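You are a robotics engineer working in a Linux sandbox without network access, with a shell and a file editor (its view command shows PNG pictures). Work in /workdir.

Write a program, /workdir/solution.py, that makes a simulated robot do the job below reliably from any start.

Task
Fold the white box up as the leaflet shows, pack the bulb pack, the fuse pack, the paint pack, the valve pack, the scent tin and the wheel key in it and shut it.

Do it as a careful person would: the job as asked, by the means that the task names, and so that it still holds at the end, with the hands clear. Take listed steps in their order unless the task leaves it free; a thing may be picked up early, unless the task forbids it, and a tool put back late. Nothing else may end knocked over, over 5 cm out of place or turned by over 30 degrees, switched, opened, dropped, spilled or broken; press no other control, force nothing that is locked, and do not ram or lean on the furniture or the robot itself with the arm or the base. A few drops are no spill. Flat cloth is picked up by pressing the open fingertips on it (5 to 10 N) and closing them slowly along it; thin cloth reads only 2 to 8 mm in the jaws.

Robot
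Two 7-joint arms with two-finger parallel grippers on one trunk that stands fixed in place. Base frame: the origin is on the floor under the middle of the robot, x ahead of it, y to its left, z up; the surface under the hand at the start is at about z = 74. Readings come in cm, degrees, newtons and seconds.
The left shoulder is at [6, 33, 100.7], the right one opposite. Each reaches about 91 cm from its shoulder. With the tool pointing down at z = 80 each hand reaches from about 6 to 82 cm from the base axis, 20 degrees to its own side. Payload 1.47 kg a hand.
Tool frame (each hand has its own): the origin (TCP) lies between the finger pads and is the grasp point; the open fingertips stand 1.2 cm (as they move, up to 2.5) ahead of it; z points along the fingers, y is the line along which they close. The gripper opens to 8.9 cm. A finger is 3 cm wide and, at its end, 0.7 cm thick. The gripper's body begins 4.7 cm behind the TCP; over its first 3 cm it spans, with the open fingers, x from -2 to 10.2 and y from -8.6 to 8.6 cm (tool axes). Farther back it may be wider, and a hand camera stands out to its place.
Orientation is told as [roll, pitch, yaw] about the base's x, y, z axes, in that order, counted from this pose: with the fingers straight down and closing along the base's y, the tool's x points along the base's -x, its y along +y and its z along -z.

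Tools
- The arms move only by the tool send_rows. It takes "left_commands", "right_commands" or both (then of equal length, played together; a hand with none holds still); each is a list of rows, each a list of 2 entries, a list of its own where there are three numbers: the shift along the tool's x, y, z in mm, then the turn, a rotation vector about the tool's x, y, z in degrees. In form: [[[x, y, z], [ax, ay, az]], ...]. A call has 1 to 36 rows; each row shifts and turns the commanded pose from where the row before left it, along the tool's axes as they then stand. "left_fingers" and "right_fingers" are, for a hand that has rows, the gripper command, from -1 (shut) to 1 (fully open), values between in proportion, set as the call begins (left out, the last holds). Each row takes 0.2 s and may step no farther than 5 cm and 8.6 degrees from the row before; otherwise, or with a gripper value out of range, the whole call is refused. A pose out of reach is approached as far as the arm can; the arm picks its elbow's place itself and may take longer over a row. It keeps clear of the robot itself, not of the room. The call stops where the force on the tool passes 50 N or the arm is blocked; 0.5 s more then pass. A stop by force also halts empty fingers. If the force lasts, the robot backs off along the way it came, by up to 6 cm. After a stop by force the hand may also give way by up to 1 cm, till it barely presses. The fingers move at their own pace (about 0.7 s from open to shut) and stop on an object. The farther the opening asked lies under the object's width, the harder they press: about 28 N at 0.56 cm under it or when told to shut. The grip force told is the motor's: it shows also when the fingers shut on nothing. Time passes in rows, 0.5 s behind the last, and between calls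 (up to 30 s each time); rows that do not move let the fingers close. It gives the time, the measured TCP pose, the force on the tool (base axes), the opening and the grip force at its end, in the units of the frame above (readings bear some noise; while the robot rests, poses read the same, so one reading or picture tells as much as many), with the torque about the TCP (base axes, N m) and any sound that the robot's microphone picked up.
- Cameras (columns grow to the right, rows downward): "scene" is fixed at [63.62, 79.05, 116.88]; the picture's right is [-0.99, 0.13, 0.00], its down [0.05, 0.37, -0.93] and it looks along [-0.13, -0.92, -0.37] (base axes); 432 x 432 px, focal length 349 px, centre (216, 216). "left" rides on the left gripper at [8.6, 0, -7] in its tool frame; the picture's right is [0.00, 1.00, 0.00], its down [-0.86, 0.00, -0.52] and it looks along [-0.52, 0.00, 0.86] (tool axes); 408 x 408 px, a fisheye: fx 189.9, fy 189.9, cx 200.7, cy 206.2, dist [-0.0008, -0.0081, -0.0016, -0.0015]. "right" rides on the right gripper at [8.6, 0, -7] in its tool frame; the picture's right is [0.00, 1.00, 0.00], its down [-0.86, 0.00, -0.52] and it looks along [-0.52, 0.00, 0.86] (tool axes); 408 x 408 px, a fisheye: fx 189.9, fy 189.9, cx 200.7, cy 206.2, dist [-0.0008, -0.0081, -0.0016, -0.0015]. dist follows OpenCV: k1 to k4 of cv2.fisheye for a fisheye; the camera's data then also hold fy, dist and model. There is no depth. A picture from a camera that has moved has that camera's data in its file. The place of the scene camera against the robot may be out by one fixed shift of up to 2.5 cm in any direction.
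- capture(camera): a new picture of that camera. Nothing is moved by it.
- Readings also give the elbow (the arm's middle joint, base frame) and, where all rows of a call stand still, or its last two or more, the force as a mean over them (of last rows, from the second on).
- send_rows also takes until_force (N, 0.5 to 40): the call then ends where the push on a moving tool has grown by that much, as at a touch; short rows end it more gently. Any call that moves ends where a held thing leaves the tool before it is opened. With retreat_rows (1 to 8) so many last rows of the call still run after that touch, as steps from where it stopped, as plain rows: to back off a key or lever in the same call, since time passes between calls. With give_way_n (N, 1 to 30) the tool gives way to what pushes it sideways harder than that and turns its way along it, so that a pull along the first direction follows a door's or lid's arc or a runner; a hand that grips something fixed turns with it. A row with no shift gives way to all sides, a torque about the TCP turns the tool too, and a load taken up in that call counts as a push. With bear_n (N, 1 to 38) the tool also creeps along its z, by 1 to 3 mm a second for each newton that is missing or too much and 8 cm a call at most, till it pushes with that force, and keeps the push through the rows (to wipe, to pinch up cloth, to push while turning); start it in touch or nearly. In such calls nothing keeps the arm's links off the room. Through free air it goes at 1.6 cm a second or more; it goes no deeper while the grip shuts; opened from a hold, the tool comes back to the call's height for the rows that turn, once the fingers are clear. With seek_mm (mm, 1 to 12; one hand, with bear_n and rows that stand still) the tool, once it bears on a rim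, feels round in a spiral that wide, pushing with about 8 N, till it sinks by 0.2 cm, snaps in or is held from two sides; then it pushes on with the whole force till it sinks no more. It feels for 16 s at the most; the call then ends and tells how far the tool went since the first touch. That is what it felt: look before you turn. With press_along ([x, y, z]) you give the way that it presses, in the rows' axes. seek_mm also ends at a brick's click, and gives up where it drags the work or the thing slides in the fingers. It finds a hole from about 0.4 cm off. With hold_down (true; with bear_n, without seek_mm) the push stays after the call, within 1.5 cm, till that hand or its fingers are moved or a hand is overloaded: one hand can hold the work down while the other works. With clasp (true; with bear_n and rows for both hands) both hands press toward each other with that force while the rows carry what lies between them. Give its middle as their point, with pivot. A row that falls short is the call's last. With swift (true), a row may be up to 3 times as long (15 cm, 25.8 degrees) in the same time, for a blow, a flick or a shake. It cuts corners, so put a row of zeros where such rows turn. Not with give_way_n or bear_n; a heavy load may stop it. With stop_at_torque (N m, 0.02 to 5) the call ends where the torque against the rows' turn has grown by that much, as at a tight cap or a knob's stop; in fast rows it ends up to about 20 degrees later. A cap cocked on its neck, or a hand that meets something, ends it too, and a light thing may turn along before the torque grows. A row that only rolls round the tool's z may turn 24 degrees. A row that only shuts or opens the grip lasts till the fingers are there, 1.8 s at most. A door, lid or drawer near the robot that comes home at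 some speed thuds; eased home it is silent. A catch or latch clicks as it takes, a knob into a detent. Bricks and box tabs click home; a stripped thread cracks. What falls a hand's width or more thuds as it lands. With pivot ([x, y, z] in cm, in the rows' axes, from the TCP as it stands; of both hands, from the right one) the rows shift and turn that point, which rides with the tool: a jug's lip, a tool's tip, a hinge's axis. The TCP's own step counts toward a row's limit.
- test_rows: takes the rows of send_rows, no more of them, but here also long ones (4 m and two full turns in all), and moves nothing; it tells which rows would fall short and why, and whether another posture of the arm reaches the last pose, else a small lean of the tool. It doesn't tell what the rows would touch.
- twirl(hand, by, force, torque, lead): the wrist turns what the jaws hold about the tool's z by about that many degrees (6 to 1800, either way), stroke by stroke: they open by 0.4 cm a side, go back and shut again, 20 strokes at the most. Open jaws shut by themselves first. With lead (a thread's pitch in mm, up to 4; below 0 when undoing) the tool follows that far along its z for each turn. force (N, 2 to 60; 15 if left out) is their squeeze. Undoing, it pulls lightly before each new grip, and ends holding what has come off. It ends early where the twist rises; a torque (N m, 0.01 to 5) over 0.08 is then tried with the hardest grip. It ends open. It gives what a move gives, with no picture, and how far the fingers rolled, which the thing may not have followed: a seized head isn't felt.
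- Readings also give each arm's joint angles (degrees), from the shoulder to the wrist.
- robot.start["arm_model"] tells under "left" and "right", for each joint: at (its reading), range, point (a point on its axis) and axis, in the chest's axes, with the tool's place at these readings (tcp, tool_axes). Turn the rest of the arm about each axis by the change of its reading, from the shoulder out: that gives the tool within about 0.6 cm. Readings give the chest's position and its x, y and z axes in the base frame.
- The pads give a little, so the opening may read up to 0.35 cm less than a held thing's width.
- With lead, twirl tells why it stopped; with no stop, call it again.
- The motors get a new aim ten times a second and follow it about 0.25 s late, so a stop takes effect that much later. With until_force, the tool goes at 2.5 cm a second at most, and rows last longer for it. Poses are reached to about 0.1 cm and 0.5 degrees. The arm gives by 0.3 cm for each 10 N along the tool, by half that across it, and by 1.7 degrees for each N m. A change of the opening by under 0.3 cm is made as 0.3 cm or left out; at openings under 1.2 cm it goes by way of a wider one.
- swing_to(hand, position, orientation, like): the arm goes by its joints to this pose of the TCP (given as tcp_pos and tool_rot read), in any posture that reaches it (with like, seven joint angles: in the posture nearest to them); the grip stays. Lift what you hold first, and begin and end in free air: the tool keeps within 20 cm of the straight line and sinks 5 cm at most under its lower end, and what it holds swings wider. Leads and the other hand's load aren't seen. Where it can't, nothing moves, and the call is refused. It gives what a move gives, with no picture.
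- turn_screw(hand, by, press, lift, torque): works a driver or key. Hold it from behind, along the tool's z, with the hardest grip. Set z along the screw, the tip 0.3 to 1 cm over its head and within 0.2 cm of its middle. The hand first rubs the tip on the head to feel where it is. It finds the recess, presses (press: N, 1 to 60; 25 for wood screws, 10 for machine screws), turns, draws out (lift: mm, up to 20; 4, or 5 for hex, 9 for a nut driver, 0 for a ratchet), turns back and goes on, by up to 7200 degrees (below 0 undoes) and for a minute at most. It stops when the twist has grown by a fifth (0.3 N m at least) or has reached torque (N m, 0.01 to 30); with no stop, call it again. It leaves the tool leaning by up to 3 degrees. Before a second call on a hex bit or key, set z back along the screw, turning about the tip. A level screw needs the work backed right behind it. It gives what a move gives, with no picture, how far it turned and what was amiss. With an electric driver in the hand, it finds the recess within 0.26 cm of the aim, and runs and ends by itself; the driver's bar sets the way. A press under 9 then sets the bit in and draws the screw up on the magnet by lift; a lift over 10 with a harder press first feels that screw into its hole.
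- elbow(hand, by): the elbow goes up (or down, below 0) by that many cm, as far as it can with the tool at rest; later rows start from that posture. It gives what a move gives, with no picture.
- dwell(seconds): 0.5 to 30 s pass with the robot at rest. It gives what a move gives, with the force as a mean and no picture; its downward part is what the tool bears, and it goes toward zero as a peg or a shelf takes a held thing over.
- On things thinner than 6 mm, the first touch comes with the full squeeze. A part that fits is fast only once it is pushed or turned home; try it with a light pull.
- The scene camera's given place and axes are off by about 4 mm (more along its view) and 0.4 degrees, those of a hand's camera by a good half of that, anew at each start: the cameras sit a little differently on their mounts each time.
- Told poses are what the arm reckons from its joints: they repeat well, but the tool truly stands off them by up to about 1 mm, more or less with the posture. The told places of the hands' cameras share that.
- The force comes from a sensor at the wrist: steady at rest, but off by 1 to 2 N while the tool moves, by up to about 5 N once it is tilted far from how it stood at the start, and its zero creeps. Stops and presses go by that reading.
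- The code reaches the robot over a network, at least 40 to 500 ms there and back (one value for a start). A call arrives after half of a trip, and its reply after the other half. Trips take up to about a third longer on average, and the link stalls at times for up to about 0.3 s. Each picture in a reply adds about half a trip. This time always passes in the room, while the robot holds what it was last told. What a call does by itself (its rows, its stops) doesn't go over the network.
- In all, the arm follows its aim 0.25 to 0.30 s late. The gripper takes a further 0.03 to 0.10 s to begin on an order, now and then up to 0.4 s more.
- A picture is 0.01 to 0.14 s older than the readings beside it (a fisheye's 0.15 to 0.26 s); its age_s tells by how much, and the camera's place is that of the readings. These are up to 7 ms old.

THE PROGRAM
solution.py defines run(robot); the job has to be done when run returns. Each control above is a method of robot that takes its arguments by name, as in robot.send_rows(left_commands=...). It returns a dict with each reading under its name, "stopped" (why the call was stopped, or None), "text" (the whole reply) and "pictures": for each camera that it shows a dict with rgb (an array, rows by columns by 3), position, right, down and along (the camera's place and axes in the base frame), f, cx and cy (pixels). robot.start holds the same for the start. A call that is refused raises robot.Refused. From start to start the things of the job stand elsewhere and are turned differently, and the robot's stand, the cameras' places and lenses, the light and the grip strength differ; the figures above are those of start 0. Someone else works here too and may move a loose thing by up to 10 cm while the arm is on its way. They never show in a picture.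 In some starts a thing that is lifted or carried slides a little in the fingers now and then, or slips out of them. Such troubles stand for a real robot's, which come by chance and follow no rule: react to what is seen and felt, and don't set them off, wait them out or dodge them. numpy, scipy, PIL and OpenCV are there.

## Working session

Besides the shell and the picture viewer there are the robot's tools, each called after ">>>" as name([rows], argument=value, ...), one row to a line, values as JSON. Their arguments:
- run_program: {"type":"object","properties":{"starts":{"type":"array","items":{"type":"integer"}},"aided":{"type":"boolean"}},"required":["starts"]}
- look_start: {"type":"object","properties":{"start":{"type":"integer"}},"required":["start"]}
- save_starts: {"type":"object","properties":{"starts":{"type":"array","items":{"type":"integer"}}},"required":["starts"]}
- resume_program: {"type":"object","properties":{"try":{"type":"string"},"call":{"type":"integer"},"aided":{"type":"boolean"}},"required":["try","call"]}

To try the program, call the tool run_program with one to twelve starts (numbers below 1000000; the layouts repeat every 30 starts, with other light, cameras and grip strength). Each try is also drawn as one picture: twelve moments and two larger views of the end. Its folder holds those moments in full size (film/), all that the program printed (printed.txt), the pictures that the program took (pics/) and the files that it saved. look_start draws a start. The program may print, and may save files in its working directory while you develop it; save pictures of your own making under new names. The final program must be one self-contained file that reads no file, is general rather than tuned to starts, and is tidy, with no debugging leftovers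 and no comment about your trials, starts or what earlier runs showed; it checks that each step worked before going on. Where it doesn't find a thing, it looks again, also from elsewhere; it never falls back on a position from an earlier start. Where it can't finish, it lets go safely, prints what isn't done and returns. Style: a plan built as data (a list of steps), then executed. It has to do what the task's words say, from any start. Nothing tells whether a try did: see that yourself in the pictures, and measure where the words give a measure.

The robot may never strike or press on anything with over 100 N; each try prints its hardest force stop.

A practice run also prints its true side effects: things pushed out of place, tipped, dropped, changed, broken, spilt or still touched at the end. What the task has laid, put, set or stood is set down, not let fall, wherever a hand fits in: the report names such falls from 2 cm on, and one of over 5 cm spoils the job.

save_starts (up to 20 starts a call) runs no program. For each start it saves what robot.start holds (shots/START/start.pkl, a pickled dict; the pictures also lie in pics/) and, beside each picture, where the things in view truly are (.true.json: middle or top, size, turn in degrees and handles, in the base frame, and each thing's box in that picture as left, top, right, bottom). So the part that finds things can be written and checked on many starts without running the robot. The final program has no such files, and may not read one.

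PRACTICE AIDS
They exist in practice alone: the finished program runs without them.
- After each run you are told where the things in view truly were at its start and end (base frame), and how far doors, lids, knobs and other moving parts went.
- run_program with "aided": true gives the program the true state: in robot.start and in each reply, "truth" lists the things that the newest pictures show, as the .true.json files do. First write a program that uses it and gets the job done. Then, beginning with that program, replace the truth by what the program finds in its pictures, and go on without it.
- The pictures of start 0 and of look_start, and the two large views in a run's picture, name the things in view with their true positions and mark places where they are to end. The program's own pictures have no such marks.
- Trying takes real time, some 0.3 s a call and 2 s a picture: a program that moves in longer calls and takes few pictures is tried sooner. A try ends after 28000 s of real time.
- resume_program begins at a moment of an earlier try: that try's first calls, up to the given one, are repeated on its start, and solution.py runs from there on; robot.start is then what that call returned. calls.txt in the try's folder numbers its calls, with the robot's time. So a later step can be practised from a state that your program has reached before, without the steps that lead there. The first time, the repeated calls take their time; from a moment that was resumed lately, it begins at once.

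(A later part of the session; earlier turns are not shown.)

```bash
cd /workdir; cat src/e_rig.py src/f_look.py
```

```text
# ---------------------------------------------------------------- moving the arms

DOWN = np.diag([-1.0, 1.0, -1.0])
REACH = 2.48                                   # of the shut fingertips, ahead of the TCP
TIP = (0, 0, REACH)                            # spots on the shut fingertips, in tool axes
CAMERA_EDGE, BACK_EDGE = (1.48, 0, REACH), (-1.48, 0, REACH)
REAR_FACE, FORE_FACE = (0, -0.52, REACH), (0, 0.52, REACH)
REST, PLAIN = vec(46, 22, TABLE + 31), [15, 0, 0, 120, 0, 60, 0]       # a resting hand's place and joint angles


def shoulder(hand):
    return vec(6, 33 * SIGN[hand], 100.7)


def slack(hand, pose):
    """How much farther the arm could stretch."""
    point, along = pose[0], pose[1][:, 2]
    back = shoulder(hand) - point + 24.7 * along
    return 64.9 - norm(back - 7.6 * unit(back - (back @ along) * along))


def within_reach(hand, pose):
    """The pose, leant toward the shoulder as far as it takes to reach it."""
    axis = heading(bearing(shoulder(hand) - pose[0]) + 90)
    poses = [(pose[0], spin(axis * lean) @ pose[1]) for lean in range(0, 40, 3)]
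    return next((leant for leant in poses if slack(hand, leant) > 1.5), poses[-1])


def tip_ahead(gap):
    """How far the fingertips stand ahead of the TCP at this opening."""
    return np.sqrt(30.25 - (gap / 2 - 0.895) ** 2) - 2.95


def lowest_spot(rot):
    return (*(vec(1.48, 0.52) * np.clip(-20 * rot[2, :2], -1, 1)), REACH)


def raised(pose, by):
    return pose[0] + Z * by, pose[1]


def wrist_angles(hand, pose):
    """A pose's lean as a rotation vector, and its camera's bearing counted from the wrist's stop."""
    point, rot = pose
    axis = np.cross(rot[:, 2], Z)
    lean = unit(axis) * np.degrees(np.arctan2(norm(axis), -rot[2, 2]))
    arm = bearing(point - 20 * rot[:, 2] - shoulder(hand))
    return lean, arm + wrap(bearing(spin(-lean) @ rot[:, 0]) - arm)


def leg(hand, start, end, step, angle):
    """Poses, one for each row, that lead straight from start to end."""
    (lean0, camera0), (lean1, camera1) = wrist_angles(hand, start), wrist_angles(hand, end)
    if norm(turn(start[1], end[1])) < 20:
        camera1 = camera0 + wrap(camera1 - camera0)
    rows = max(norm(end[0] - start[0]) / step, (norm(lean1 - lean0) + abs(camera1 - camera0)) / angle, 0.5)
    return [(start[0] + (end[0] - start[0]) * t,
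             spin(lean0 + (lean1 - lean0) * t) @ tool(camera0 + (camera1 - camera0) * t))
            for t in np.linspace(0, 1, int(np.ceil(rows - 1e-6)) + 1)[1:]]


class Rig:
    """The two arms. A pose is the TCP's position and the tool's axes, in the base frame."""

    def __init__(self, robot):
        self.robot, self.reading = robot, robot.start
        self.aim = {hand: self.pose(hand) for hand in SIGN}
        self.trail = {hand: [] for hand in SIGN}               # the way each hand came
        self.pushes = {}                                       # what the hands that hold something down press with
        self.mounts = {hand: np.zeros(6) for hand in SIGN}

    def pose(self, hand):
        rot = Rotation.from_euler('xyz', self.reading[hand + '_tool_rot'], degrees=True).as_matrix()
        return vec(*self.reading[hand + '_tcp_pos']), rot @ DOWN

    def force(self, hand):
        return vec(*self.reading[hand + '_contact_force'])

    def gap(self, hand):
        return self.reading[hand + '_finger_gap']

    def gripping(self, hand, newtons=1.5):
        return self.reading[hand + '_grip_force'] > newtons and 'left the tool' not in self.reading['text']

    def shot(self, hand):
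        picture = self.robot.capture(camera=hand)['pictures'][hand]
        return Shot(hand, picture, self.gap(hand), self.mounts[hand])

    def wait(self, seconds):
        self.reading = self.robot.dwell(seconds=seconds)

    def play(self, paths, gap, touch):
        """One call. Returns whether the paths were followed to their ends."""
        order = {} if touch is None else {'until_force': touch}
        for hand, path in paths.items():
            order[hand + '_commands'] = [[(10 * (q - p) @ rot).tolist(), turn(rot, then).tolist()]
                                         for (p, rot), (q, then) in zip([self.aim[hand]] + path, path)]
            if gap is not None:
                order[hand + '_fingers'] = float(np.clip(gap / 4.44 - 1, -1, 1))
        try:
            self.reading = self.robot.send_rows(**order)
        except self.robot.Refused as refusal:
            raise Trouble(f'a move was refused: {refusal}')
        text, stopped = self.reading['text'], self.reading['stopped']
        short = 'out of reach' in text or 'would meet' in text
        for hand, path in paths.items():
            self.aim[hand] = self.pose(hand) if stopped or short else path[-1]
            last = np.argmin([norm(p - self.aim[hand][0]) for p, _ in path]) if stopped or short else len(path)
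            self.trail[hand] += path[:last]
            self.pushes.pop(hand, None)
        eased = [hand for hand, (newtons, zero) in self.pushes.items()
                 if stopped and (self.force(hand) - zero)[2] < newtons / 3]        # a stop takes both hands' push off
        self.aim.update({hand: self.pose(hand) for hand in eased})
        if short:
            raise Trouble('a pose is out of reach')
        if stopped and 'left the tool' not in text and 'as much as was asked' not in text:
            raise Trouble(f'the arm was stopped: {stopped}')
        for hand in eased:
            self.bear(hand, *self.pushes[hand])
        return not stopped

    def move(self, ways, gap=None, step=4.0, angle=8.0, still=0, touch=None):
        """Take each hand through its poses. Returns False if a touch or a thing leaving the grip ended it."""
        paths = {}
        for hand, way in ways.items():
            paths[hand] = [self.aim[hand]]
            for pose in way or [self.aim[hand]]:
                paths[hand] += leg(hand, paths[hand][-1], pose, step, angle)
        count = max(map(len, paths.values())) + still
        paths = {hand: path + path[-1:] * (count - len(path)) for hand, path in paths.items()}
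        return all(self.play({hand: path[i:i + 36] for hand, path in paths.items()}, gap, touch)
                   for i in range(1, count, 36))

    def go(self, hand, *way, **options):
        return self.move({hand: way}, **options)

    def over(self, hand, goal, height):
        """The way to a pose that keeps the TCP at least this high above the table until it is over the goal."""
        return [within_reach(hand, raised(pose, max(0, TABLE + height - pose[0][2])))
                for pose in (self.aim[hand], goal)] + [goal]

    def bear(self, hand, newtons, zero):
        """Shift the aim of a touching hand till it presses straight down with this force."""
        for _ in range(4):
            excess = self.force(hand) - zero - Z * newtons
            if norm(excess) < 0.15 * newtons + 1:
                break
            point, rot = self.aim[hand]
            out = unit((point - shoulder(hand)) * (1, 1, 0))
            shift = excess * (0.035, 0.035, 0.05) + 0.02 * (out * excess[2] + Z * (out @ excess))
            self.go(hand, (point + shift, rot), step=0.5)
        self.pushes[hand] = newtons, zero

    def lift_off(self, *hands, by=8):
        """Take the push off straight upward, so that nothing is dragged along."""
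        self.move({hand: [raised(self.pose(hand), 0.1), raised(self.pose(hand), by)] for hand in hands})

    def pressing(self, hand):
        return hand in self.pushes or self.force(hand)[2] > 8

    def back_out(self, hand, height):
        """Leave the way the hand came, as far as the first place at this height."""
        if self.pressing(hand):
            return self.lift_off(hand)
        way = self.trail[hand][::-1]
        clear = [i for i, (point, _) in enumerate(way) if point[2] > TABLE + height - 0.5]
        self.go(hand, *way[:clear[0] + 1 if clear else None])

    def rest(self, hand):
        """Swing an arm into its plain posture, high above the table."""
        self.go(hand, raised(self.aim[hand], max(0, REST[2] - self.aim[hand][0][2])))
        with suppress(self.robot.Refused):
            self.reading = self.robot.swing_to(hand=hand, position=(REST * (1, SIGN[hand], 1)).tolist(),
                                               orientation=[0, 0, 180], like=PLAIN)
        self.aim[hand], self.trail[hand] = self.pose(hand), []

    def untwist(self, *hands):
        """An arm twists at the shoulder over many moves; left so, it runs into its stops."""
        for hand in hands:
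            if abs(self.reading[hand + '_joint angles'][2]) > 15:
                self.rest(hand)


# ---------------------------------------------------------------- looking

CAMERA = (8.6, 0, -7)
ROLLED = dict.fromkeys(('front wall', 'wall top', 'inner wall', 'far side', 'near side', 'far front ear',
                        'near front ear'), 90.0)
READ_TOGETHER = {'front wall': ('front wall', 'wall top'), 'wall top': ('front wall', 'wall top'),
                 'lid': ('back wall', 'lid')}
VIEWS = ((48, 33, 10), (66, 33, 25), (48, 18, 10), (52, 50, 15), (66, 18, 25))     # camera x, |y|, lean


class Job:
    """What is known of the scene so far."""

    def __init__(self, robot):
        self.rig = Rig(robot)
        self.edge = self.box = None
        self.bare = np.zeros(MAP.shape[:2], bool)              # where the table has been seen bare
        self.things = {}                                       # those that lie loose
        self.packed = set()                                    # those that lie in their places in the box
        self.marks = set()                                     # what was felt or heard to be done
        self.held = None                                       # the hand that carries a thing
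        self.missed = []                                       # grips that failed on things in the box
        self.doubts = []                                       # where a hand stood when the box seemed moved

    def clear_height(self):
        """A height of the TCP at which the fingers pass over everything."""
        return max(self.box.top() if self.box else 0, 8) + 6

    def boxed(self, point, margin=0.0):
        return 'locked' in self.marks and self.box.encloses(point, margin)

    def on_table(self, point):
        outline = cv2.convexHull(np.int32(np.argwhere(self.bare)[:, ::-1]))
        return (point[0] > self.edge and not self.boxed(point)
                and cv2.pointPolygonTest(outline, tuple(cells(point)), False) >= 0)

    def note_bare(self, shots):
        for shot in shots:
            bare = np.uint8(shot.from_above()[0] & (MAP[..., 0] > self.edge))
            count, labels = cv2.connectedComponents(cv2.morphologyEx(bare, cv2.MORPH_OPEN, np.ones((3, 3), np.uint8)))
            self.bare |= (labels > 0) & (np.bincount(labels.ravel())[labels] > 1500)

    def note_things(self, shots, names):
        """Look for these things in the box and on the table; the key last, since dark faces of others resemble it."""
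        found, overhead = {}, [shot for shot in shots if self.boxed(shot.eye, -1.5)]
        for name in names:
            known = {**self.things, **{other: in_place(self.box, other) for other in self.packed}, **found}
            others = [solid(thing) for other, thing in known.items() if other != name and name == 'wheel key']

            def loose(point):
                return self.on_table(point) and all(distance_to(other, point) > 1.1 for other in others)

            thing = (find_thing(shots, name, loose, self.edge)
                     or find_thing(overhead, name, self.boxed, self.edge, self.box))
            if thing:
                found[name] = thing
        self.things.update(found)
        return found


def camera_pose(point, rot):
    return vec(*point) - rot @ vec(*CAMERA), rot


def locate_box(job, shots, turns):
    """Search the whole table for the box as it is folded now."""
    prior = job.box or Box(0, 0, 90)
    fits = [fit_box(shots, search_box(shot, prior, turns, job.edge), reaches=(8, 4, 2)) for shot in shots]
    return max(fits, key=lambda box: agreement(shots, box))


def survey(job, attempt=0):
    """Look the table over from more and more places till the box and the loose things are found."""
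    rig, shots = job.rig, box_views(job, 15 * attempt) if 'locked' in job.marks else []
    wanted = [name for name in KINDS if name not in job.packed]
    job.things = {}
    rig.untwist(*SIGN)
    for number, (x, y, lean) in enumerate(VIEWS):
        rot = tool(0, 180, lean)
        poses = {hand: camera_pose((x, sign * (y + 4 * attempt), TABLE + 38), rot) for hand, sign in SIGN.items()}
        rig.move({hand: rig.over(hand, pose, job.clear_height()) for hand, pose in poses.items()}, gap=0, still=2)
        new = [rig.shot(hand) for hand in SIGN]
        shots += new
        job.edge = job.edge or table_edge(new)
        if job.edge is None:
            continue
        job.note_bare(new)
        if job.box is None:
            box = locate_box(job, new, np.arange(0, 360, 5))
            job.box = box if agreement(new, box) > 0.55 else None
        if number and len(job.note_things(shots, wanted)) == len(wanted) and job.box:
            return


def surveyed(job, attempt=0):
    return job.box is not None and len(job.things) + len(job.packed) == len(KINDS)


def box_views(job, camera=0, spread=0, close=None):
    """Pictures from over the front and over the lid, or from close on both sides of a line across the box."""
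    rig, box = job.rig, job.box
    front = (3, -2 - spread, 24) if 'locked' in job.marks else (4, -13 - spread, 33)
    eyes = (front, (4, 27 + spread, 33)) if close is None else ((3, close - 11, 25), (3, close + 14, 25))
    poses = {box.fore: box.at(eyes[0], tool(camera), CAMERA), box.rear: box.at(eyes[1], tool(-camera), CAMERA)}
    rig.move({hand: rig.over(hand, pose, job.clear_height()) for hand, pose in poses.items()}, gap=0, still=2)
    shots = [rig.shot(hand) for hand in poses]
    rig.untwist(*SIGN)
    return shots


def measure_box(shots, box, names):
    box = fit_box(shots, box, reaches=(10, 5, 3))
    for name in names:
        box = read_folds(shots, box, READ_TOGETHER.get(name, (name,)))
    bent = [name for name in NAMES if box.folds[name] > 8 and not (name in ROLLED and box.folds['inner wall'])]
    return fit_box(shots, box, bent, reaches=(4, 2, 2))


def look(job, folds=(), close=None):
    """Measure where the box is and read the named folds; from more places, if one seems short of its angle."""
    folds, shots = dict(folds), []
    for view in ((0, 0, close), (25, 4), (-25, 0)):
        new = box_views(job, *view)
        box = measure_box(new, job.box, folds)
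        if agreement(new, box) < 0.55:
            other = measure_box(new, locate_box(job, new, np.arange(-48, 49, 4)), folds)
            box = max(box, other, key=lambda b: agreement(new, b))
        if agreement(new, box) > 0.4:
            shots = [shot for shot in shots if agreement([shot], box) > 0.4] + new
            moved = norm(box.centre - job.box.centre)
            job.box = measure_box(shots, box, folds) if len(shots) > 2 else box
            if moved < 5 and job.box.folded(folds):
                break
    if not shots:
        raise Trouble('the box is not to be made out')
    return shots


def confirm(job, hand):
    """Make sure, with the hands where they are, that nobody has moved the box since it was measured."""
    here = job.rig.pose(hand)[0]
    if any(norm(here - place) < 0.6 for place in job.doubts):              # a full look has cleared that doubt
        return
    shots = [job.rig.shot(camera) for camera in SIGN]
    box = fit_box(shots, job.box, reaches=(8, 4, 2))
    if agreement(shots, box) < 0.4 or norm(box.centre - job.box.centre) > 1.3 or abs(box.lid - job.box.lid) > 2.5:
        job.doubts.append(here)
        raise Trouble('the box seems to have been moved')


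def calibrate(job, attempt):
    """Find how the cameras sit on their mounts, from views of the flat blank with the wrists turned."""
    shots = box_views(job, 110, 8) + box_views(job)
    job.box = fit_box(shots, job.box, mounts=job.rig.mounts, reaches=(6, 3, 2, 2))
    if agreement(shots, job.box) > 0.6:
        job.marks.add('calibrated')
        edge = table_edge(shots[2:])
        job.edge = edge if edge and abs(edge - job.edge) < 1 else job.edge
    else:
        job.rig.mounts = {hand: np.zeros(6) for hand in SIGN}
```

```bash
cd /workdir; cat src/h_pack.py
```

```text
# ---------------------------------------------------------------- carrying the things

CARRY, OVER_WALL = 4.3, 6.8                    # heights of a carried thing's underside
LANE, BEFORE, BEHIND = 17, -15, 33             # a thing is carried round the box at this a and these v
HEADROOM = 4.3                                 # under the shut lid
# Fingers, links and body of a hand: where each begins along z, its span along x, its width beyond the gap.
HAND_PARTS = ((REACH, -1.5, 1.5, 1.4), (-3, -2, 2, 3), (-4.7, -4, 10.2, 4.2))
Grip = namedtuple('Grip', 'hand camera lean spot width opening cost')      # spot: the thing's foot, in tool axes


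def holding(grip, foot, camera=None):
    """The hand's pose when the gripped thing stands on this point."""
    camera = grip.camera if camera is None else camera
    rot = tool(camera, camera + 180, grip.lean)
    return foot - rot @ grip.spot, rot


def room_for_hand(points, pose, gap):
    """How far some points stay from a hand that comes down to this pose."""
    x, y, z = ((points - pose[0]) @ pose[1]).T
    return np.min([np.max([z - front, back - x, x - ahead, np.abs(y) - gap / 2 - width], 0)
                   for front, back, ahead, width in HAND_PARTS], initial=10)


def best_grip(job, thing, turns):
    """The most upright grip that the arm reaches and the neighbours leave room for, or None."""
    hand = 'left' if thing.foot[1] > 0 else 'right'
    out = bearing(thing.foot - shoulder(hand))
    if job.boxed(thing.foot):                  # the camera has to keep away from the lid
        hand, out = job.box.fore, -45 * job.box.side
    others = [solid(other) for other in job.things.values() if other.name != thing.name]
    others += [solid(in_place(job.box, name)) for name in job.packed]
    rim = job.box.rim()
    rim, grips = rim[rim[:, 2] > TABLE + 1], []
    angles = range(0, 180, 15) if KINDS[thing.name].round else turns
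    for angle, lean, play in product(angles, range(0, 46, 5), (2.4, 1.1)):
        camera, width = out + wrap(thing.yaw + angle - out, 180), thing.size[0 if angle == 90 else 1]
        rot = tool(camera, camera + 180, lean)
        pads = np.interp(thing.size[2], (2.1, 2.7, 4, 9), (0.6, 1.2, 1.2, 6)) + 1.48 * sin(lean) + 0.8 * cos(lean)
        spot, opening = vec(0, 0, tip_ahead(width) - 0.8) - pads * rot[2], min(width + play, 8.88)
        pose = thing.foot - rot @ spot, rot
        fingers = [thing.foot + heading(camera) * x + heading(camera + 90) * y * (opening / 2 + 1.2)
                   for x in (-1.5, 0, 1.5) for y in (-1, 1)]
        room = min(1.5, room_for_hand(rim, pose, opening), *(distance_to(*pair) for pair in product(others, fingers)))
        misses = sum(name == thing.name and abs(wrap(camera - tried, 180)) < 20 for name, tried in job.missed)
        cost = lean + 20 * (1.5 - room) + 10 * (play < 2) + 25 * misses + abs(camera - out) / 15
        if width < 7.5 and slack(hand, pose) > 1.5:
            grips.append(Grip(hand, camera, lean, spot, width, opening, cost))
    return min(grips, key=lambda grip: grip.cost, default=None)


def sight(job, name, turns):
    """Look at a thing from close above till it is seen where it was expected."""
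    rig = job.rig
    for aside in (0, 5, -5, 0):
        thing = job.things[name]
        grip = best_grip(job, thing, turns)
        if grip is None:
            raise Trouble(f'the {name} is out of reach')
        idle = next(hand for hand in SIGN if hand != grip.hand)
        view = camera_pose(thing.foot + Z * 20 + heading(grip.camera + 90) * aside, holding(grip, thing.foot)[1])
        if min(distance_to(job.box.rim(), point) for point in (view[0], thing.foot)) < 9:
            view = raised(view, max(0, job.box.top() - 7.5))
        rig.untwist(grip.hand)
        approach(job, idle, (vec(42, 42 * SIGN[idle], TABLE + 27), tool()))
        approach(job, grip.hand, within_reach(grip.hand, view), gap=grip.opening, still=2)
        seen = job.note_things([rig.shot(grip.hand)], [name]).get(name)
        if seen and norm(seen.foot - thing.foot) < 2.5 and seen.size == thing.size:
            fitted = best_grip(job, seen, turns)
            if fitted and fitted.hand == grip.hand:
                return fitted, seen
    del job.things[name]
    raise Trouble(f'the {name} is not where it was')


def pick_up(job, grip, thing):
    """Grip a thing and lift it a little."""
    rig, hand = job.rig, grip.hand
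    above = holding(grip, thing.foot + Z * (OVER_WALL if job.boxed(thing.foot) else min(thing.size[2], 4) + 1))
    rig.go(hand, *rig.over(hand, above, rig.aim[hand][0][2] - TABLE), gap=grip.opening)
    if job.boxed(thing.foot):
        job.missed.append((thing.name, grip.camera))
    if not rig.go(hand, holding(grip, thing.foot), touch=4):
        if not job.boxed(thing.foot) or rig.pose(hand)[0][2] - tip_ahead(grip.opening) > TABLE + HEADROOM:
            raise Trouble(f'the fingers met something at the {thing.name}')
        rig.go(hand, raised(rig.pose(hand), 0.2))              # it may lie on top of another
    for gap in np.arange(grip.width - 0.45, min(thing.size) - 0.9, -0.4):
        rig.go(hand, gap=gap, still=5)
        if rig.gripping(hand, 6):
            break
    if not rig.gripping(hand, 6) or rig.gap(hand) > grip.width + 0.9:
        rig.go(hand, gap=grip.opening, still=3)
        raise Trouble(f'the {thing.name} is not in the grip')
    job.held, job.missed, rig.trail[hand] = hand, [], [rig.aim[hand]]
    del job.things[thing.name]
    carry(job, raised(rig.aim[hand], CARRY))


def let_go(job):
    rig, hand = job.rig, job.held
    job.held, rig.trail[hand] = None, []
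    rig.go(hand, gap=rig.gap(hand) + 1.0, still=3)


def carry(job, *way, step=3, touch=None):
    """Move the held thing. Returns False if a touch ended the move."""
    rig, hand = job.rig, job.held
    arrived = rig.go(hand, *(within_reach(hand, pose) for pose in way), step=step, touch=touch)
    if not rig.gripping(hand):
        let_go(job)
        raise Trouble('a thing slipped out of the fingers')
    return arrived


def set_down(job, pose, anyhow=False):
    """Lower the held thing till it stands, and let go of it."""
    rig, hand = job.rig, job.held
    if carry(job, raised(pose, 1.2), touch=3):
        carry(job, raised(pose, -0.6), step=0.25, touch=2.5)
    if rig.pose(hand)[0][2] - pose[0][2] > 1.5 and not anyhow:
        raise Trouble('the place for a thing is not free')
    let_go(job)
    rig.lift_off(hand, by=9)


def work_zone(job):
    """Outlines of the room that the blank sweeps on its way to the edge, and that the folding takes."""
    box, goal = job.box, work_place(job)
    shift, swivel = goal.centre - box.centre, wrap(goal.lid - box.lid)
    swept = [corners for t in (0, 0.5, 1) for corners in box.moved(*shift[:2] * t, swivel * t).corners()]
    return [np.vstack(swept), goal.world([(a, v, 0) for a in (-15, 18) for v in (-27, 41)])]


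def in_the_way(job):
    zone = work_zone(job)
    return [name for name, thing in job.things.items()
            if min(distance_to(outline, point) for outline in zone for point in solid(thing)) < 1.2]


def free_place(job, thing, hand):
    """A bare place in easy reach, near the thing and clear of the work and of the other things."""
    def room(free):
        return cv2.distanceTransform(np.uint8(free), cv2.DIST_L2, 5) * CELL - np.hypot(*thing.size[:2]) / 2

    def outside(outlines):
        free = np.ones(MAP.shape[:2], np.uint8)
        for points in outlines:
            cv2.fillPoly(free, [cv2.convexHull(np.int32(np.round(cells(points))))], 0)
        return free

    stretch = np.linalg.norm((MAP - shoulder(hand))[..., :2], axis=-1)
    sideways = MAP[..., 1] * SIGN[hand] - (30 if thing.size[2] > HEADROOM else 12)
    margin = np.min([room(job.bare | (outside([solid(thing)]) == 0)) - 2, room(outside(work_zone(job))) - 2.5,
                     room(outside(map(solid, job.things.values()))) - 4, 66 - stretch, stretch - 25,
                     sideways, np.zeros_like(stretch)], 0)
    return MAP.reshape(-1, 3)[np.argmax(20 * margin - np.linalg.norm(MAP - thing.foot, axis=-1))]


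def move_aside(job, name):
    """Move a thing to a free place on the table. One that stands on end is laid down there."""
    box, (grip, thing) = job.box, sight(job, name, (0, 90))
    pick_up(job, grip, thing)
    foot, (a, v, _) = free_place(job, thing, grip.hand), box.local(thing.foot)
    camera, way = bearing(foot - shoulder(grip.hand)), []
    if job.boxed(thing.foot):
        way += [((a, v, OVER_WALL), grip.camera), ((LANE, min(v, 3), OVER_WALL), grip.camera)]
    if box.top() > 2 and any(distance_to(box.rim(), point) < 5 for point in np.linspace(thing.foot, foot, 12)):
        way += [((LANE, end.clip(BEFORE, BEHIND), CARRY), 0) for end in (v, box.local(foot)[1])]
    carry(job, *(holding(grip, box.world(point), turned) for point, turned in way),
          holding(grip, foot + Z * CARRY, camera))
    if thing.size[2] > HEADROOM:
        thing, grip = thing._replace(size=KINDS[name].size), grip._replace(lean=grip.lean + 55)
        carry(job, holding(grip, foot + Z * CARRY, camera))
        set_down(job, holding(grip, foot + Z * 1.3, camera))
    else:
        set_down(job, holding(grip, foot, camera))
    job.things[name] = thing._replace(foot=foot, yaw=thing.yaw + camera - grip.camera)


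def make_room(job, attempt):
    for name in in_the_way(job):
        move_aside(job, name)


def room_made(job, attempt):
    return surveyed(job) and not in_the_way(job)


def handy(job, name):
    """Whether a thing can go into the box as it lies."""
    thing = job.things[name]
    grip = best_grip(job, thing, PLACES[name][2:])
    return grip and grip.lean == 0 and grip.cost < 32 and thing.size[2] < HEADROOM and not job.boxed(thing.foot)


def put_in(job, grip, thing):
    """Carry a thing low to the box, round the raised lid if need be, and set it in its place."""
    box, place = job.box, PLACES[thing.name][:2]
    (a, v, _), camera = box.local(thing.foot), box.lid + 180
    if v > BEFORE:
        way = [((LANE, v.clip(3, BEHIND), CARRY), 0), ((LANE, 3, CARRY), 0), ((LANE, 3, OVER_WALL), camera)]
    else:
        way = [((a.clip(-5, 12), BEFORE, z), camera) for z in (CARRY, OVER_WALL)]
    pick_up(job, grip, thing)
    carry(job, *(holding(grip, box.world(point), turned) for point, turned in way + [((*place, OVER_WALL), camera)]))
    set_down(job, holding(grip, box.world((*place, CARD)), camera))
    job.packed.add(thing.name)


def slide_free(job, name):
    """Slide a thing that has fallen into the box under a fingertip, to where the fingers get round it."""
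    rig, box, thing = job.rig, job.box, job.things[name]
    others = [solid(in_place(box, other)) for other in job.packed]

    def cost(shift):
        slid = thing._replace(foot=thing.foot + shift)
        grip, points = best_grip(job, slid, (0, 90)), solid(slid)
        free = all(distance_to(*pair) > -0.3 for pair in product(others, points)) and box.encloses(points).all()
        return (grip.cost if grip and free else 200) + 3 * norm(shift)

    shift = min((heading(angle) * length for length in (0, 2, 4) for angle in range(0, 360, 45)), key=cost)
    if norm(shift) > 0:
        hand, rot = box.fore, tool()
        approach(job, hand, (thing.foot + Z * 12, rot), gap=0, still=1)
        zero = rig.force(hand)
        if not rig.go(hand, (thing.foot + Z * 4, rot), touch=3):
            rig.bear(hand, 6, zero)
            rig.go(hand, (rig.aim[hand][0] + shift * 1.15, rot), step=0.5)
            job.things[name] = thing._replace(foot=thing.foot + shift)
        rig.lift_off(hand)


def pack(job, attempt, name):
    if job.boxed(job.things[name].foot):
        slide_free(job, name)
    for _ in range(3):
        if handy(job, name):
            grip, thing = sight(job, name, PLACES[name][2:])
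            if handy(job, name):
                return put_in(job, grip, thing)
        move_aside(job, name)


def take_stock(job, name):
    """See whether a thing lies in its place. If it isn't seen anywhere, what was felt counts."""
    shots = look(job, {'back wall': 30})
    felt, place = name in job.packed, in_place(job.box, name)
    job.packed.discard(name)
    job.things.pop(name, None)
    if name not in job.note_things(shots, [name]):
        survey(job)
    if felt and norm(job.things.get(name, place).foot - place.foot) < 2.5:
        job.things.pop(name, None)
        job.packed.add(name)
```

```bash
cd /workdir; cat src/i_plan.py; cat tmp/x_drop.py
```

```text
# ---------------------------------------------------------------- the plan

Step = namedtuple('Step', 'what act observe done needs tries', defaults=[(), TRIES])


def folding(what, act, folds, needs=(), close=None, **settings):
    """A step that is done when the cameras see each named fold at its angle or more."""
    return Step(what, partial(act, **settings), partial(look, folds=folds, close=close),
                lambda job, attempt: job.box.folded(folds, slack=max(0, 2 * attempt - 2)), needs)


def packing(name):
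    """In the end a thing that has fallen into the box is left where it lies."""
    def done(job, attempt):
        return name in job.packed or attempt > 5 and name in job.things and job.boxed(job.things[name].foot)

    return Step(f'pack the {name}', partial(pack, name=name), partial(take_stock, name=name), done, [PULL, FIND], 7)


def marked(mark):
    return lambda job, attempt: mark in job.marks


def restock(job):
    if not surveyed(job):
        survey(job)


def starting(name, **settings):
    """A step that opens a far crease a little. That is too little to be seen; the fold that follows shows it."""
    return Step(f'start the {name}', partial(start_far_panel, name=name, **settings), look,
                lambda job, attempt: name + ' started' in job.marks or job.box.folds[name] > 55, [ALIGN])


def look_at_front(job):
    """The front wall stays upright only when the inner wall is wedged behind it."""
    job.box = job.box.moved(folds={'inner wall': 0})
    shots = look(job, {'front wall': 0})
    if job.box.folds['front wall'] > 80:
        job.box = fit_box(shots, job.box.moved(folds=ROLLED), reaches=(4, 2, 2))


def look_at_lid(job):
    """From above, the open box has much the same edges as the shut one; but it shows what is in it."""
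    shots = look(job, {'lid': SHUT})
    if len(job.note_things(shots, KINDS)) > 2 or agreement(shots, job.box) < 0.6:
        job.box = read_folds(shots, job.box, READ_TOGETHER['lid'], steepest=70)


SHUT = 86
FIND = Step('find the box and the things', survey, lambda job: None, surveyed)
ALIGN = Step("lay the blank along the table's edge", align, look, aligned, tries=8)
PULL = Step('pull the box onto the table', pull_onto_table, look, on_the_table)
START_SIDE = starting('far side', clamp='fore', lifter='rear', v=(-1, 3), width=WALL, reach=14.95, top=50)
START_WING = starting('far wing', clamp='rear', lifter='fore', v=(22, 20), width=TUCK, reach=13.6, top=54)
START_BACK = folding('start the back wall', start_back_wall, {'back wall': 13}, [ALIGN])
RAISE_BACK = folding('raise the back wall', raise_back_wall, {'back wall': 34}, [START_BACK])
PLAN = [
    FIND,
    Step('make room for the folding', make_room, restock, room_made, tries=8),
    Step('true up the cameras', calibrate, lambda job: None, marked('calibrated'), [ALIGN]),
    folding('fold the far side up', fold_far_panel, {'far side': 70}, [START_SIDE], name='far side', holder='rear',
            pin=(-1, 1, tool(60, 120, 20), 25), v=0, width=WALL, top=140, limit=10, seconds=20),
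    folding('fold the near side up', fold_near_panel, {'near side': 70}, [ALIGN], name='near side',
            pin=(2, -1, tool(0, -70, 20), 25), v=2, width=WALL, top=140, limit=10, seconds=20),
    folding('turn the back ears in', fold_ears, {'far back ear': 70, 'near back ear': 70},
            close=EAR, which='back', least=70, top=145, seconds=5),
    folding('turn the front ears in', fold_ears, {'far front ear': 62, 'near front ear': 62},
            close=-EAR, which='front', least=62, top=140, seconds=2),
    folding('crease the top of the front wall', crease_wall_top, {'wall top': 42}, [ALIGN]),
    folding('raise the front wall', raise_front_wall, {'front wall': 35}, [ALIGN]),
    Step('roll the front wall over the ears', roll_front_wall, look_at_front,
         lambda job, attempt: job.box.folds['inner wall'] > 80),
    Step('lock the front wall', lock_front_wall, look, marked('locked')),
    folding('fold the far wing in', fold_far_panel, {'far wing': 84}, [START_WING], name='far wing', holder='fore',
            pin=(-1, 21, tool(-60, -120, 20), 28), v=21.5, width=TUCK, top=153, limit=16, seconds=12),
    folding('fold the near wing in', fold_near_panel, {'near wing': 84}, [ALIGN], name='near wing',
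            pin=(1, 21, tool(0, -80, 25), 28), v=23, width=TUCK, top=153, limit=16, seconds=12),
    folding('fold the flap in', fold_flap, {'flap': 40}, [ALIGN]),
    RAISE_BACK,
    PULL,
    *map(packing, KINDS),
    Step('shut the lid', shut_lid, look_at_lid, lambda job, attempt: job.box.folded({'lid': SHUT}),
         [PULL, RAISE_BACK]),
]


def recover(job):
    """After a mishap: put back what is held and bring both hands clear."""
    rig = job.rig
    if job.held:
        origin, *way = rig.trail[job.held]
        carry(job, *way[::-1])
        set_down(job, origin, anyhow=True)
    for hand in sorted(SIGN, key=rig.pressing):
        rig.back_out(hand, job.clear_height())


def withdraw(job):
    for hand in SIGN:
        with suppress(Trouble):
            job.rig.rest(hand)


def goes_through(job, step, stage, *arguments):
    """Run one stage of a step, and recover if it meets with trouble."""
    job.rig.trail.update({hand: [] for hand in SIGN if hand != job.held})
    try:
        stage(job, *arguments)
        return True
    except Trouble as trouble:
        print(f'While trying to {step.what}: {trouble}.')
    with suppress(Trouble):
        recover(job)
    return False


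def carry_out(job, step):
    """Do a step till it is seen to be done. Returns whether it is."""
    for attempt in range(step.tries):
        if step.done(job, attempt):
            return True
        if not all(carry_out(job, needed) for needed in step.needs):
            return False
        goes_through(job, step, step.act, attempt)
        if not any(goes_through(job, step, step.observe) for _ in range(2)):
            return False
    return step.done(job, step.tries)


def run(robot):
    job, steps = Job(robot), list(PLAN)
    withdraw(job)
    while steps and carry_out(job, steps[0]):
        del steps[0]
    withdraw(job)
    undone = '; '.join(step.what for step in steps)
    print(f'Not done: {undone}.' if undone else 'The box is folded, packed and shut.')


_carry = carry; _drops = list(DROPS) if 'DROPS' in globals() else [0.75, 0.62, 0.8, 0.7, 0.6, 0.8]; _dropped = set()
def carry(job, *way, **kw):
    k = len(job.packed)
    if len(way) >= 3 and k not in _dropped and job.boxed(way[-1][0]):
        _dropped.add(k); f = _drops[k]; hand = job.held
        _carry(job, *way[:-1], (way[-2][0] * (1 - f) + way[-1][0] * f, way[-1][1]))
        job.rig.go(hand, gap=job.rig.gap(hand) + 1.2, still=4)
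        job.rig.robot.note('  INJECT drop at %s' % job.box.local(job.rig.aim[hand][0]))
        job.held, job.rig.trail[hand] = None, []
        raise Trouble('a thing slipped out of the fingers')
    return _carry(job, *way, **kw)
_ts = take_stock
def take_stock(job, name):
    _ts(job, name)
    T = job.rig.robot.T
    job.rig.robot.note('   ' + ' | '.join('%s %s y%.0f t%s%s' % (n[:2], job.box.local(vec(*T[n]['centre'])).round(1), wrap(T[n]['yaw'] - job.box.lid, 180), T[n]['tilt'], '' if n not in job.things else ' seen%s %s' % (job.box.local(job.things[n].foot)[:2].round(1), job.things[n].size)) for n in KINDS if n in T and (n in job.packed or n == name)))
PLAN[16:22] = map(packing, KINDS)
```

```bash
cd /workdir; cat src/a_geometry.py src/b_box.py src/d_things.py
```

```text
"""Fold the white mailer box, pack the six things in it and shut it.

The flat blank is laid along the table's edge so that a finger gets under its panels. One hand holds
it down while the other folds each panel past square, because the creases spring back. The hand
cameras measure the box and its folds after every step. Lengths are in cm, angles in degrees.
"""
from collections import namedtuple
from contextlib import suppress
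from functools import partial
from itertools import product

import cv2
import numpy as np
from scipy.ndimage import map_coordinates
from scipy.optimize import least_squares, minimize
from scipy.spatial.transform import Rotation

X, Y, Z = np.eye(3)
TABLE = 74.0
SIGN = {'left': 1, 'right': -1}
TRIES = 4


class Trouble(Exception):
    """A step went wrong; it may be tried again after a new look."""


# ---------------------------------------------------------------- geometry

def vec(*values):
    return np.array(values, float)


def norm(v):
    return float(np.linalg.norm(v))


def unit(v):
    return v / (np.linalg.norm(v, axis=-1, keepdims=True) + 1e-12)


def cos(angle):
    return np.cos(np.radians(angle))


def sin(angle):
    return np.sin(np.radians(angle))


def wrap(angle, period=360):
    return (angle + period / 2) % period - period / 2


def heading(angle):
    return vec(cos(angle), sin(angle), 0)


def bearing(v):
    return float(np.degrees(np.arctan2(v[1], v[0])))


def spin(rotvec):
    return Rotation.from_rotvec(np.radians(rotvec)).as_matrix()


def turn(a, b):
    """Rotation vector from orientation a to orientation b, in the axes of a."""
    return np.degrees(Rotation.from_matrix(a.T @ b).as_rotvec())


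def tool(camera=0, toward=0, lean=0):
    """Fingers down with the camera on the given bearing, the wrist then leant toward another bearing."""
    x = heading(camera)
    return spin(heading(toward + 90) * lean) @ np.c_[x, np.cross(-Z, x), -Z]


# ---------------------------------------------------------------- the box
# Box axes: origin on the table under the middle of the base, a away from the robot, v toward the lid.

CARD, HALF = 0.3, 0.15                         # the card's thickness, and half of it
SIDE, FRONT, BACK = 10.16, -8.16, 8.16         # where the creases lie on the flat blank
TOP, INNER, LID, WING, FLAP, EAR = -12.97, -13.62, 12.97, 9.7, 28.27, 7.83
WALL, TUCK = 4.8, 3.9                          # width of a wall, and of a wing or the flap
Panel = namedtuple('Panel', 'parent hinge out outline')
ENDS = {'far': 1, 'near': -1}


def blank_panels():
    def across(parent, v, out, half):
        return Panel(parent, vec(0, v, HALF), out, half + [(-a, w) for a, w in half[::-1]])

    panels = {
        'base': across(None, 0, Y, [(SIDE, FRONT), (SIDE, BACK)]),
        'front wall': across('base', FRONT, -Y, [(SIDE, TOP), (SIDE, FRONT)]),
        'wall top': across('front wall', TOP, -Y, [(9.95, INNER), (9.95, TOP)]),
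        'inner wall': across('wall top', INNER, -Y, [(3.7, -18.2), (4.0, -18.5), (7.2, -18.5), (7.5, -18.2),
                                                     (9.55, -18.2), (9.85, INNER)]),
        'back wall': across('base', BACK, Y, [(10.0, BACK), (10.0, LID)]),
        'lid': across('back wall', LID, Y, [(WING, LID), (WING, FLAP)]),
        'flap': across('lid', FLAP, Y, [(9.1, FLAP), (8.0, 32.2)]),
    }
    for end, s in ENDS.items():
        for name, parent, hinge, out, outline in (
            ('side', 'base', (SIDE, 0), X, [(SIDE, -EAR), (14.95, -EAR), (14.95, EAR), (SIDE, EAR)]),
            ('front ear', end + ' side', (0, -EAR), -Y,
             [(10.45, -13.7), (13.85, -13.7), (14.8, -11.8), (14.8, -EAR), (10.45, -EAR)]),
            ('back ear', end + ' side', (0, EAR), Y,
             [(10.45, EAR), (14.8, EAR), (14.8, 11.3), (13.8, 13.25), (10.45, 13.25)]),
            ('wing', 'lid', (WING, 0), X,
             [(WING, 13.5), (11.1, 14.2), (12.1, 15.2), (13.6, 18), (13.6, 26), (WING, 27.5)]),
        ):
            flip = vec(s, 1, 1)
            panels[f'{end} {name}'] = Panel(parent, vec(*hinge, HALF) * flip, out * flip,
                                            [(s * a, v) for a, v in outline[::s]])
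    return panels


PANELS = blank_panels()
NAMES = list(PANELS)
STEEPEST = 100                                 # no crease stays folded farther


def outline_points():
    """Rows of: panel, crease that the point lies on (or -1), point, way along the edge, way out."""
    rows = []
    for i, name in enumerate(NAMES):
        corners = np.array([(a, v, HALF) for a, v in PANELS[name].outline])
        for p, q in zip(corners, np.roll(corners, -1, 0)):
            along, n = unit(q - p), int(norm(q - p) / 0.6)
            for point in (p + (q - p) * (k + 0.5) / n for k in range(n)):
                crease = -1
                for j, (other, panel) in enumerate(PANELS.items()):
                    joined = other == name or panel.parent == name
                    inside = cv2.pointPolygonTest(np.float32(panel.outline), tuple(point[:2]), True) > -0.02
                    if j and joined and inside and abs((point - panel.hinge) @ panel.out) < 0.02:
                        crease = j
                rows.append([i, crease, *point, *along, *np.cross(along, Z)])
    table = np.array(rows)
    return table[:, 0].astype(int), table[:, 1].astype(int), table[:, 2:5], table[:, 5:8], table[:, 8:]


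OWNER, CREASE, POINT, ALONG, OUTWARD = outline_points()


class Box:
    """Where the box lies, which way its lid points and how far each panel is folded."""

    def __init__(self, x, y, lid, folds=None):
        self.centre, self.lid = vec(x, y, TABLE), lid
        self.folds = dict(folds or dict.fromkeys(NAMES, 0.0))
        self.side = 1 if sin(lid) > 0 else -1
        self.axes = np.c_[self.side * heading(lid - 90), heading(lid), Z]
        self.rear, self.fore = ('left', 'right')[::self.side]      # the hands on the lid's and the front's side

    def moved(self, dx=0.0, dy=0.0, dturn=0.0, folds=None):
        return Box(self.centre[0] + dx, self.centre[1] + dy, self.lid + dturn, {**self.folds, **(folds or {})})

    def folded(self, folds, slack=0):
        return all(self.folds[name] >= least - slack for name, least in folds.items())

    def world(self, point):
        return self.centre + np.asarray(point, float) @ self.axes.T

    def local(self, point):
        return (point - self.centre) @ self.axes

    def encloses(self, points, margin=0.0):
        """Whether points lie over the base."""
        return np.all(np.abs(self.local(points)[..., :2]) < vec(SIDE, BACK) + margin, -1)

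    def at(self, point, rot, spot):
        """The hand's pose that puts a spot of the tool on a point; point and rot are in box axes."""
        return self.world(vec(*point) - rot @ vec(*spot)), self.axes @ rot @ np.diag([1.0, self.side, 1.0])

    def spot_of(self, pose, spot):
        return self.local(pose[0] + pose[1] @ (vec(*spot) * vec(1, self.side, 1)))

    def frames(self):
        """For each panel, the rotation and the shift that take the flat blank's points to the base frame."""
        bends = spin([np.cross(p.out, Z) * self.folds[name] for name, p in PANELS.items()])
        placed = {None: (self.axes, self.centre)}
        for (name, panel), bend in zip(PANELS.items(), bends):
            rot, shift = placed[panel.parent]
            placed[name] = rot @ bend, shift + rot @ (panel.hinge - bend @ panel.hinge)
        return np.array([placed[n][0] for n in NAMES]), np.array([placed[n][1] for n in NAMES])

    def rim(self):
        """The outline's points in the base frame."""
        rots, shifts = self.frames()
        return np.einsum('nij,nj->ni', rots[OWNER], POINT) + shifts[OWNER]

    def top(self):
        """The height of the highest panel above the table."""
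        return self.rim()[:, 2].max() - TABLE

    def corners(self):
        return [np.array([(a, v, HALF) for a, v in p.outline]) @ rot.T + shift
                for p, rot, shift in zip(PANELS.values(), *self.frames())]



# ---------------------------------------------------------------- finding the things to pack

def black_metal(shot):
    core = (shot.bright < -0.5) & (np.hypot(shot.red + 0.2, shot.blue - 0.33) < 0.22)
    return (cv2.dilate(np.uint8(core), np.ones((3, 3), np.uint8)) > 0) & (shot.blue < 0.55) & (shot.red > -0.42)


def black_on_card(red, blue, bright):
    """Shadows on the card are as dark as the metal, but warmer."""
    return (bright < -0.6) & (blue - red > 0.03) & (np.hypot(red, blue) < 0.2)


def tinted(low, high, least):
    """A test for a range of hues of some strength, on a picture's tones as they stand beside the card's."""
    def test(red, blue, bright):
        hue = np.degrees(np.arctan2(blue, red))
        return (np.hypot(red, blue) > least) & (hue > low) & (hue < high)

    return test


Kind = namedtuple('Kind', 'size round on_card on_wood share', defaults=[0.17])     # share: of it that shows its colour
KINDS = {
    'bulb pack': Kind((6.2, 3.8, 3.4), False, tinted(-70, -25, 0.32),
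                      lambda s: (s.red > 0.22) & (s.blue < -0.55 * s.red - 0.1)),
    'fuse pack': Kind((5.2, 4.0, 2.0), False, tinted(-175, -120, 0.08), lambda s: (s.red < -0.42) & (s.blue < 0.25)),
    'paint pack': Kind((8.4, 2.7, 2.7), False, tinted(-18, 25, 0.22),
                       lambda s: (s.red > 0.33) & (s.blue > -0.3 * s.red)),
    'valve pack': Kind((7.0, 3.6, 2.2), False, tinted(95, 145, 0.18), lambda s: (s.blue > 0.56) & (s.red < -0.3)),
    'scent tin': Kind((5.2, 5.2, 2.7), True, tinted(-105, -73, 0.3), lambda s: (np.abs(s.red + 0.1) < 0.25)
                      & (s.bright > -0.2) & (s.red + 0.55 * s.blue < -0.16) & (s.blue < 0.1)),
    'wheel key': Kind((2.8, 2.8, 3.6), True, black_on_card, black_metal, 0.6),
}
# Each thing's place in the box (a, v), and how its length is turned from v. The jaws close along a.
PLACES = {'bulb pack': (5.5, -2.7, 0), 'fuse pack': (-1.2, 4.2, 90), 'paint pack': (-6.65, -1.6, 0),
          'valve pack': (-1.0, -2.3, 0), 'scent tin': (5.4, 3.7, 0), 'wheel key': (-6.65, 4.9, 0)}
Thing = namedtuple('Thing', 'name foot yaw size merit')        # size: along yaw, across it, upright
CIRCLE = np.array([heading(angle)[:2] for angle in range(0, 360, 20)])


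def solid(thing):
    """Points whose hull is the thing."""
    if KINDS[thing.name].round:
        rings = ((0.5, 0), (0.5, 0.6), (0.4, 1)) if thing.name == 'wheel key' else ((0.5, 0), (0.5, 1))
        points = [(*(radius * way), z) for radius, z in rings for way in CIRCLE]
    else:
        points = [(x, y, z) for x in (-0.5, 0.5) for y in (-0.5, 0.5) for z in (0, 1)]
    return thing.foot + (np.array(points) * thing.size) @ spin(Z * thing.yaw).T


def in_place(box, name):
    a, v, angle = PLACES[name]
    return Thing(name, box.world((a, v, CARD)), box.lid + angle, KINDS[name].size, 1)


def stances(name):
    """The sizes with which a thing can lie on the table, the usual one first."""
    a, b, c = KINDS[name].size
    return [(a, b, c)] if KINDS[name].round else list(dict.fromkeys([(a, b, c), (a, c, b), (b, c, a)]))


def depth_in(shot, thing, pixels):
    """How far each pixel lies inside the thing's silhouette."""
    hull = cv2.convexHull(np.float32(shot.project(solid(thing))))[:, 0]
    inward = unit((np.roll(hull, -1, 0) - hull)[:, ::-1] * (-1, 1))
    return (pixels @ inward.T - np.sum(hull * inward, 1)).min(1)


def fit_thing(shot, name, own, known, seed, boxed):
    """The pose near a pixel in which the thing's silhouette covers its own colour and no bare wood."""
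    length, _, height = KINDS[name].size
    floor = TABLE + boxed * CARD
    place = shot.on_plane(seed, floor + height / 2)
    scale = shot.focal[0] / norm(place - shot.eye)
    near = known & (np.hypot(*(np.indices(own.shape) - seed[::-1, None, None])) < (length + 1.5) * scale)
    pixels, own, bright = np.argwhere(near)[:, ::-1], own[near], shot.bright[near]
    wood = shot.wood[near] & ~own & (not boxed)
    if wood.any():
        wood &= bright < np.percentile(bright[wood], 80) + 0.22
    evidence = own - 0.04 if boxed else np.select([own, wood, bright > -0.6], [1.0, -0.8, 0.7], 0.2)
    clear = 1.0 * ~own if boxed else np.select([own, wood, bright > 0.25], [0.0, 1.0, 0.7], 0.0)

    def thing_at(p, size):
        return Thing(name, vec(p[0], p[1], floor), 20 * p[2], size, 0)

    def cost(p, size):
        return -evidence @ np.clip(depth_in(shot, thing_at(p, size), pixels) / 3 + 0.7, 0, 1)

    starts = [vec(place[0] + dx, place[1] + dy, yaw) for dx in (-1.5, 0, 1.5) for dy in (-1.5, 0, 1.5)
              for yaw in ((0,) if KINDS[name].round else np.arange(0, 9, 1.5))]
    fits = []
    for rank, size in enumerate(stances(name)):
        start = min(starts, key=lambda p: cost(p, size))
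        best = minimize(cost, start, (size,), 'Nelder-Mead', options={
            'initial_simplex': start + 0.7 * np.eye(4, 3), 'xatol': 0.02, 'fatol': 1, 'maxfev': 120})
        fits.append((best.fun * (0.88 if rank else 1), thing_at(best.x, size)))
    thing = min(fits, key=lambda fit: fit[0])[1]
    depth = depth_in(shot, thing, pixels)
    inside, around = depth > 0.5, (depth < -2) & (depth > -3 - 0.4 * scale)
    area = cv2.contourArea(cv2.convexHull(np.float32(shot.project(solid(thing)))))
    if inside.sum() < 0.5 * area or not around.any() or shot.usable[near][inside].mean() < 0.95:
        return None
    coloured = min(1, own[inside].mean() / KINDS[name].share)
    return thing._replace(merit=(1 - wood[inside].mean()) ** 2 * clear[around].mean() * coloured)


def find_thing(shots, name, allowed, edge, box=None):
    """The best match for the named thing on the table, or else in a box, at a place that allowed(point) accepts."""
    found = []
    for shot in shots:
        grid = np.moveaxis(np.indices(shot.usable.shape)[::-1], 0, -1)
        if box:
            known = shot.usable > 0
            inside = known & box.encloses(shot.on_plane(grid, TABLE + 3), -0.7)
            own = inside & KINDS[name].on_card(*(t - np.median(t[inside]) for t in (shot.red, shot.blue, shot.bright)))
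        else:
            known = shot.on_plane(grid, TABLE)[..., 0] > edge + 0.4
            own = KINDS[name].on_wood(shot) & (shot.usable > 0) & known
        count, labels = cv2.connectedComponents(cv2.dilate(np.uint8(own), np.ones((7, 7), np.uint8)))
        for label in range(1, count):
            pixels = np.argwhere((labels == label) & own)[:, ::-1]
            place = shot.on_plane(pixels.mean(0), TABLE + 2)
            sight = shot.eye - place
            area = len(pixels) * (norm(sight) / shot.focal[0]) ** 2
            if 1.2 < area < 70 and sight[2] > 0.62 * norm(sight) and allowed(place):
                found.append(fit_thing(shot, name, own, known, pixels.mean(0), box is not None))
    found = [thing for thing in found if thing and thing.merit > 0.55 and allowed(thing.foot)]
    return max(found, key=lambda thing: thing.merit, default=None)


def distance_to(points, place):
    """How far a place lies outside the hull of some points, seen from above; below 0 inside."""
    return -cv2.pointPolygonTest(cv2.convexHull(np.float32(points[:, :2])), (float(place[0]), float(place[1])), True)
```

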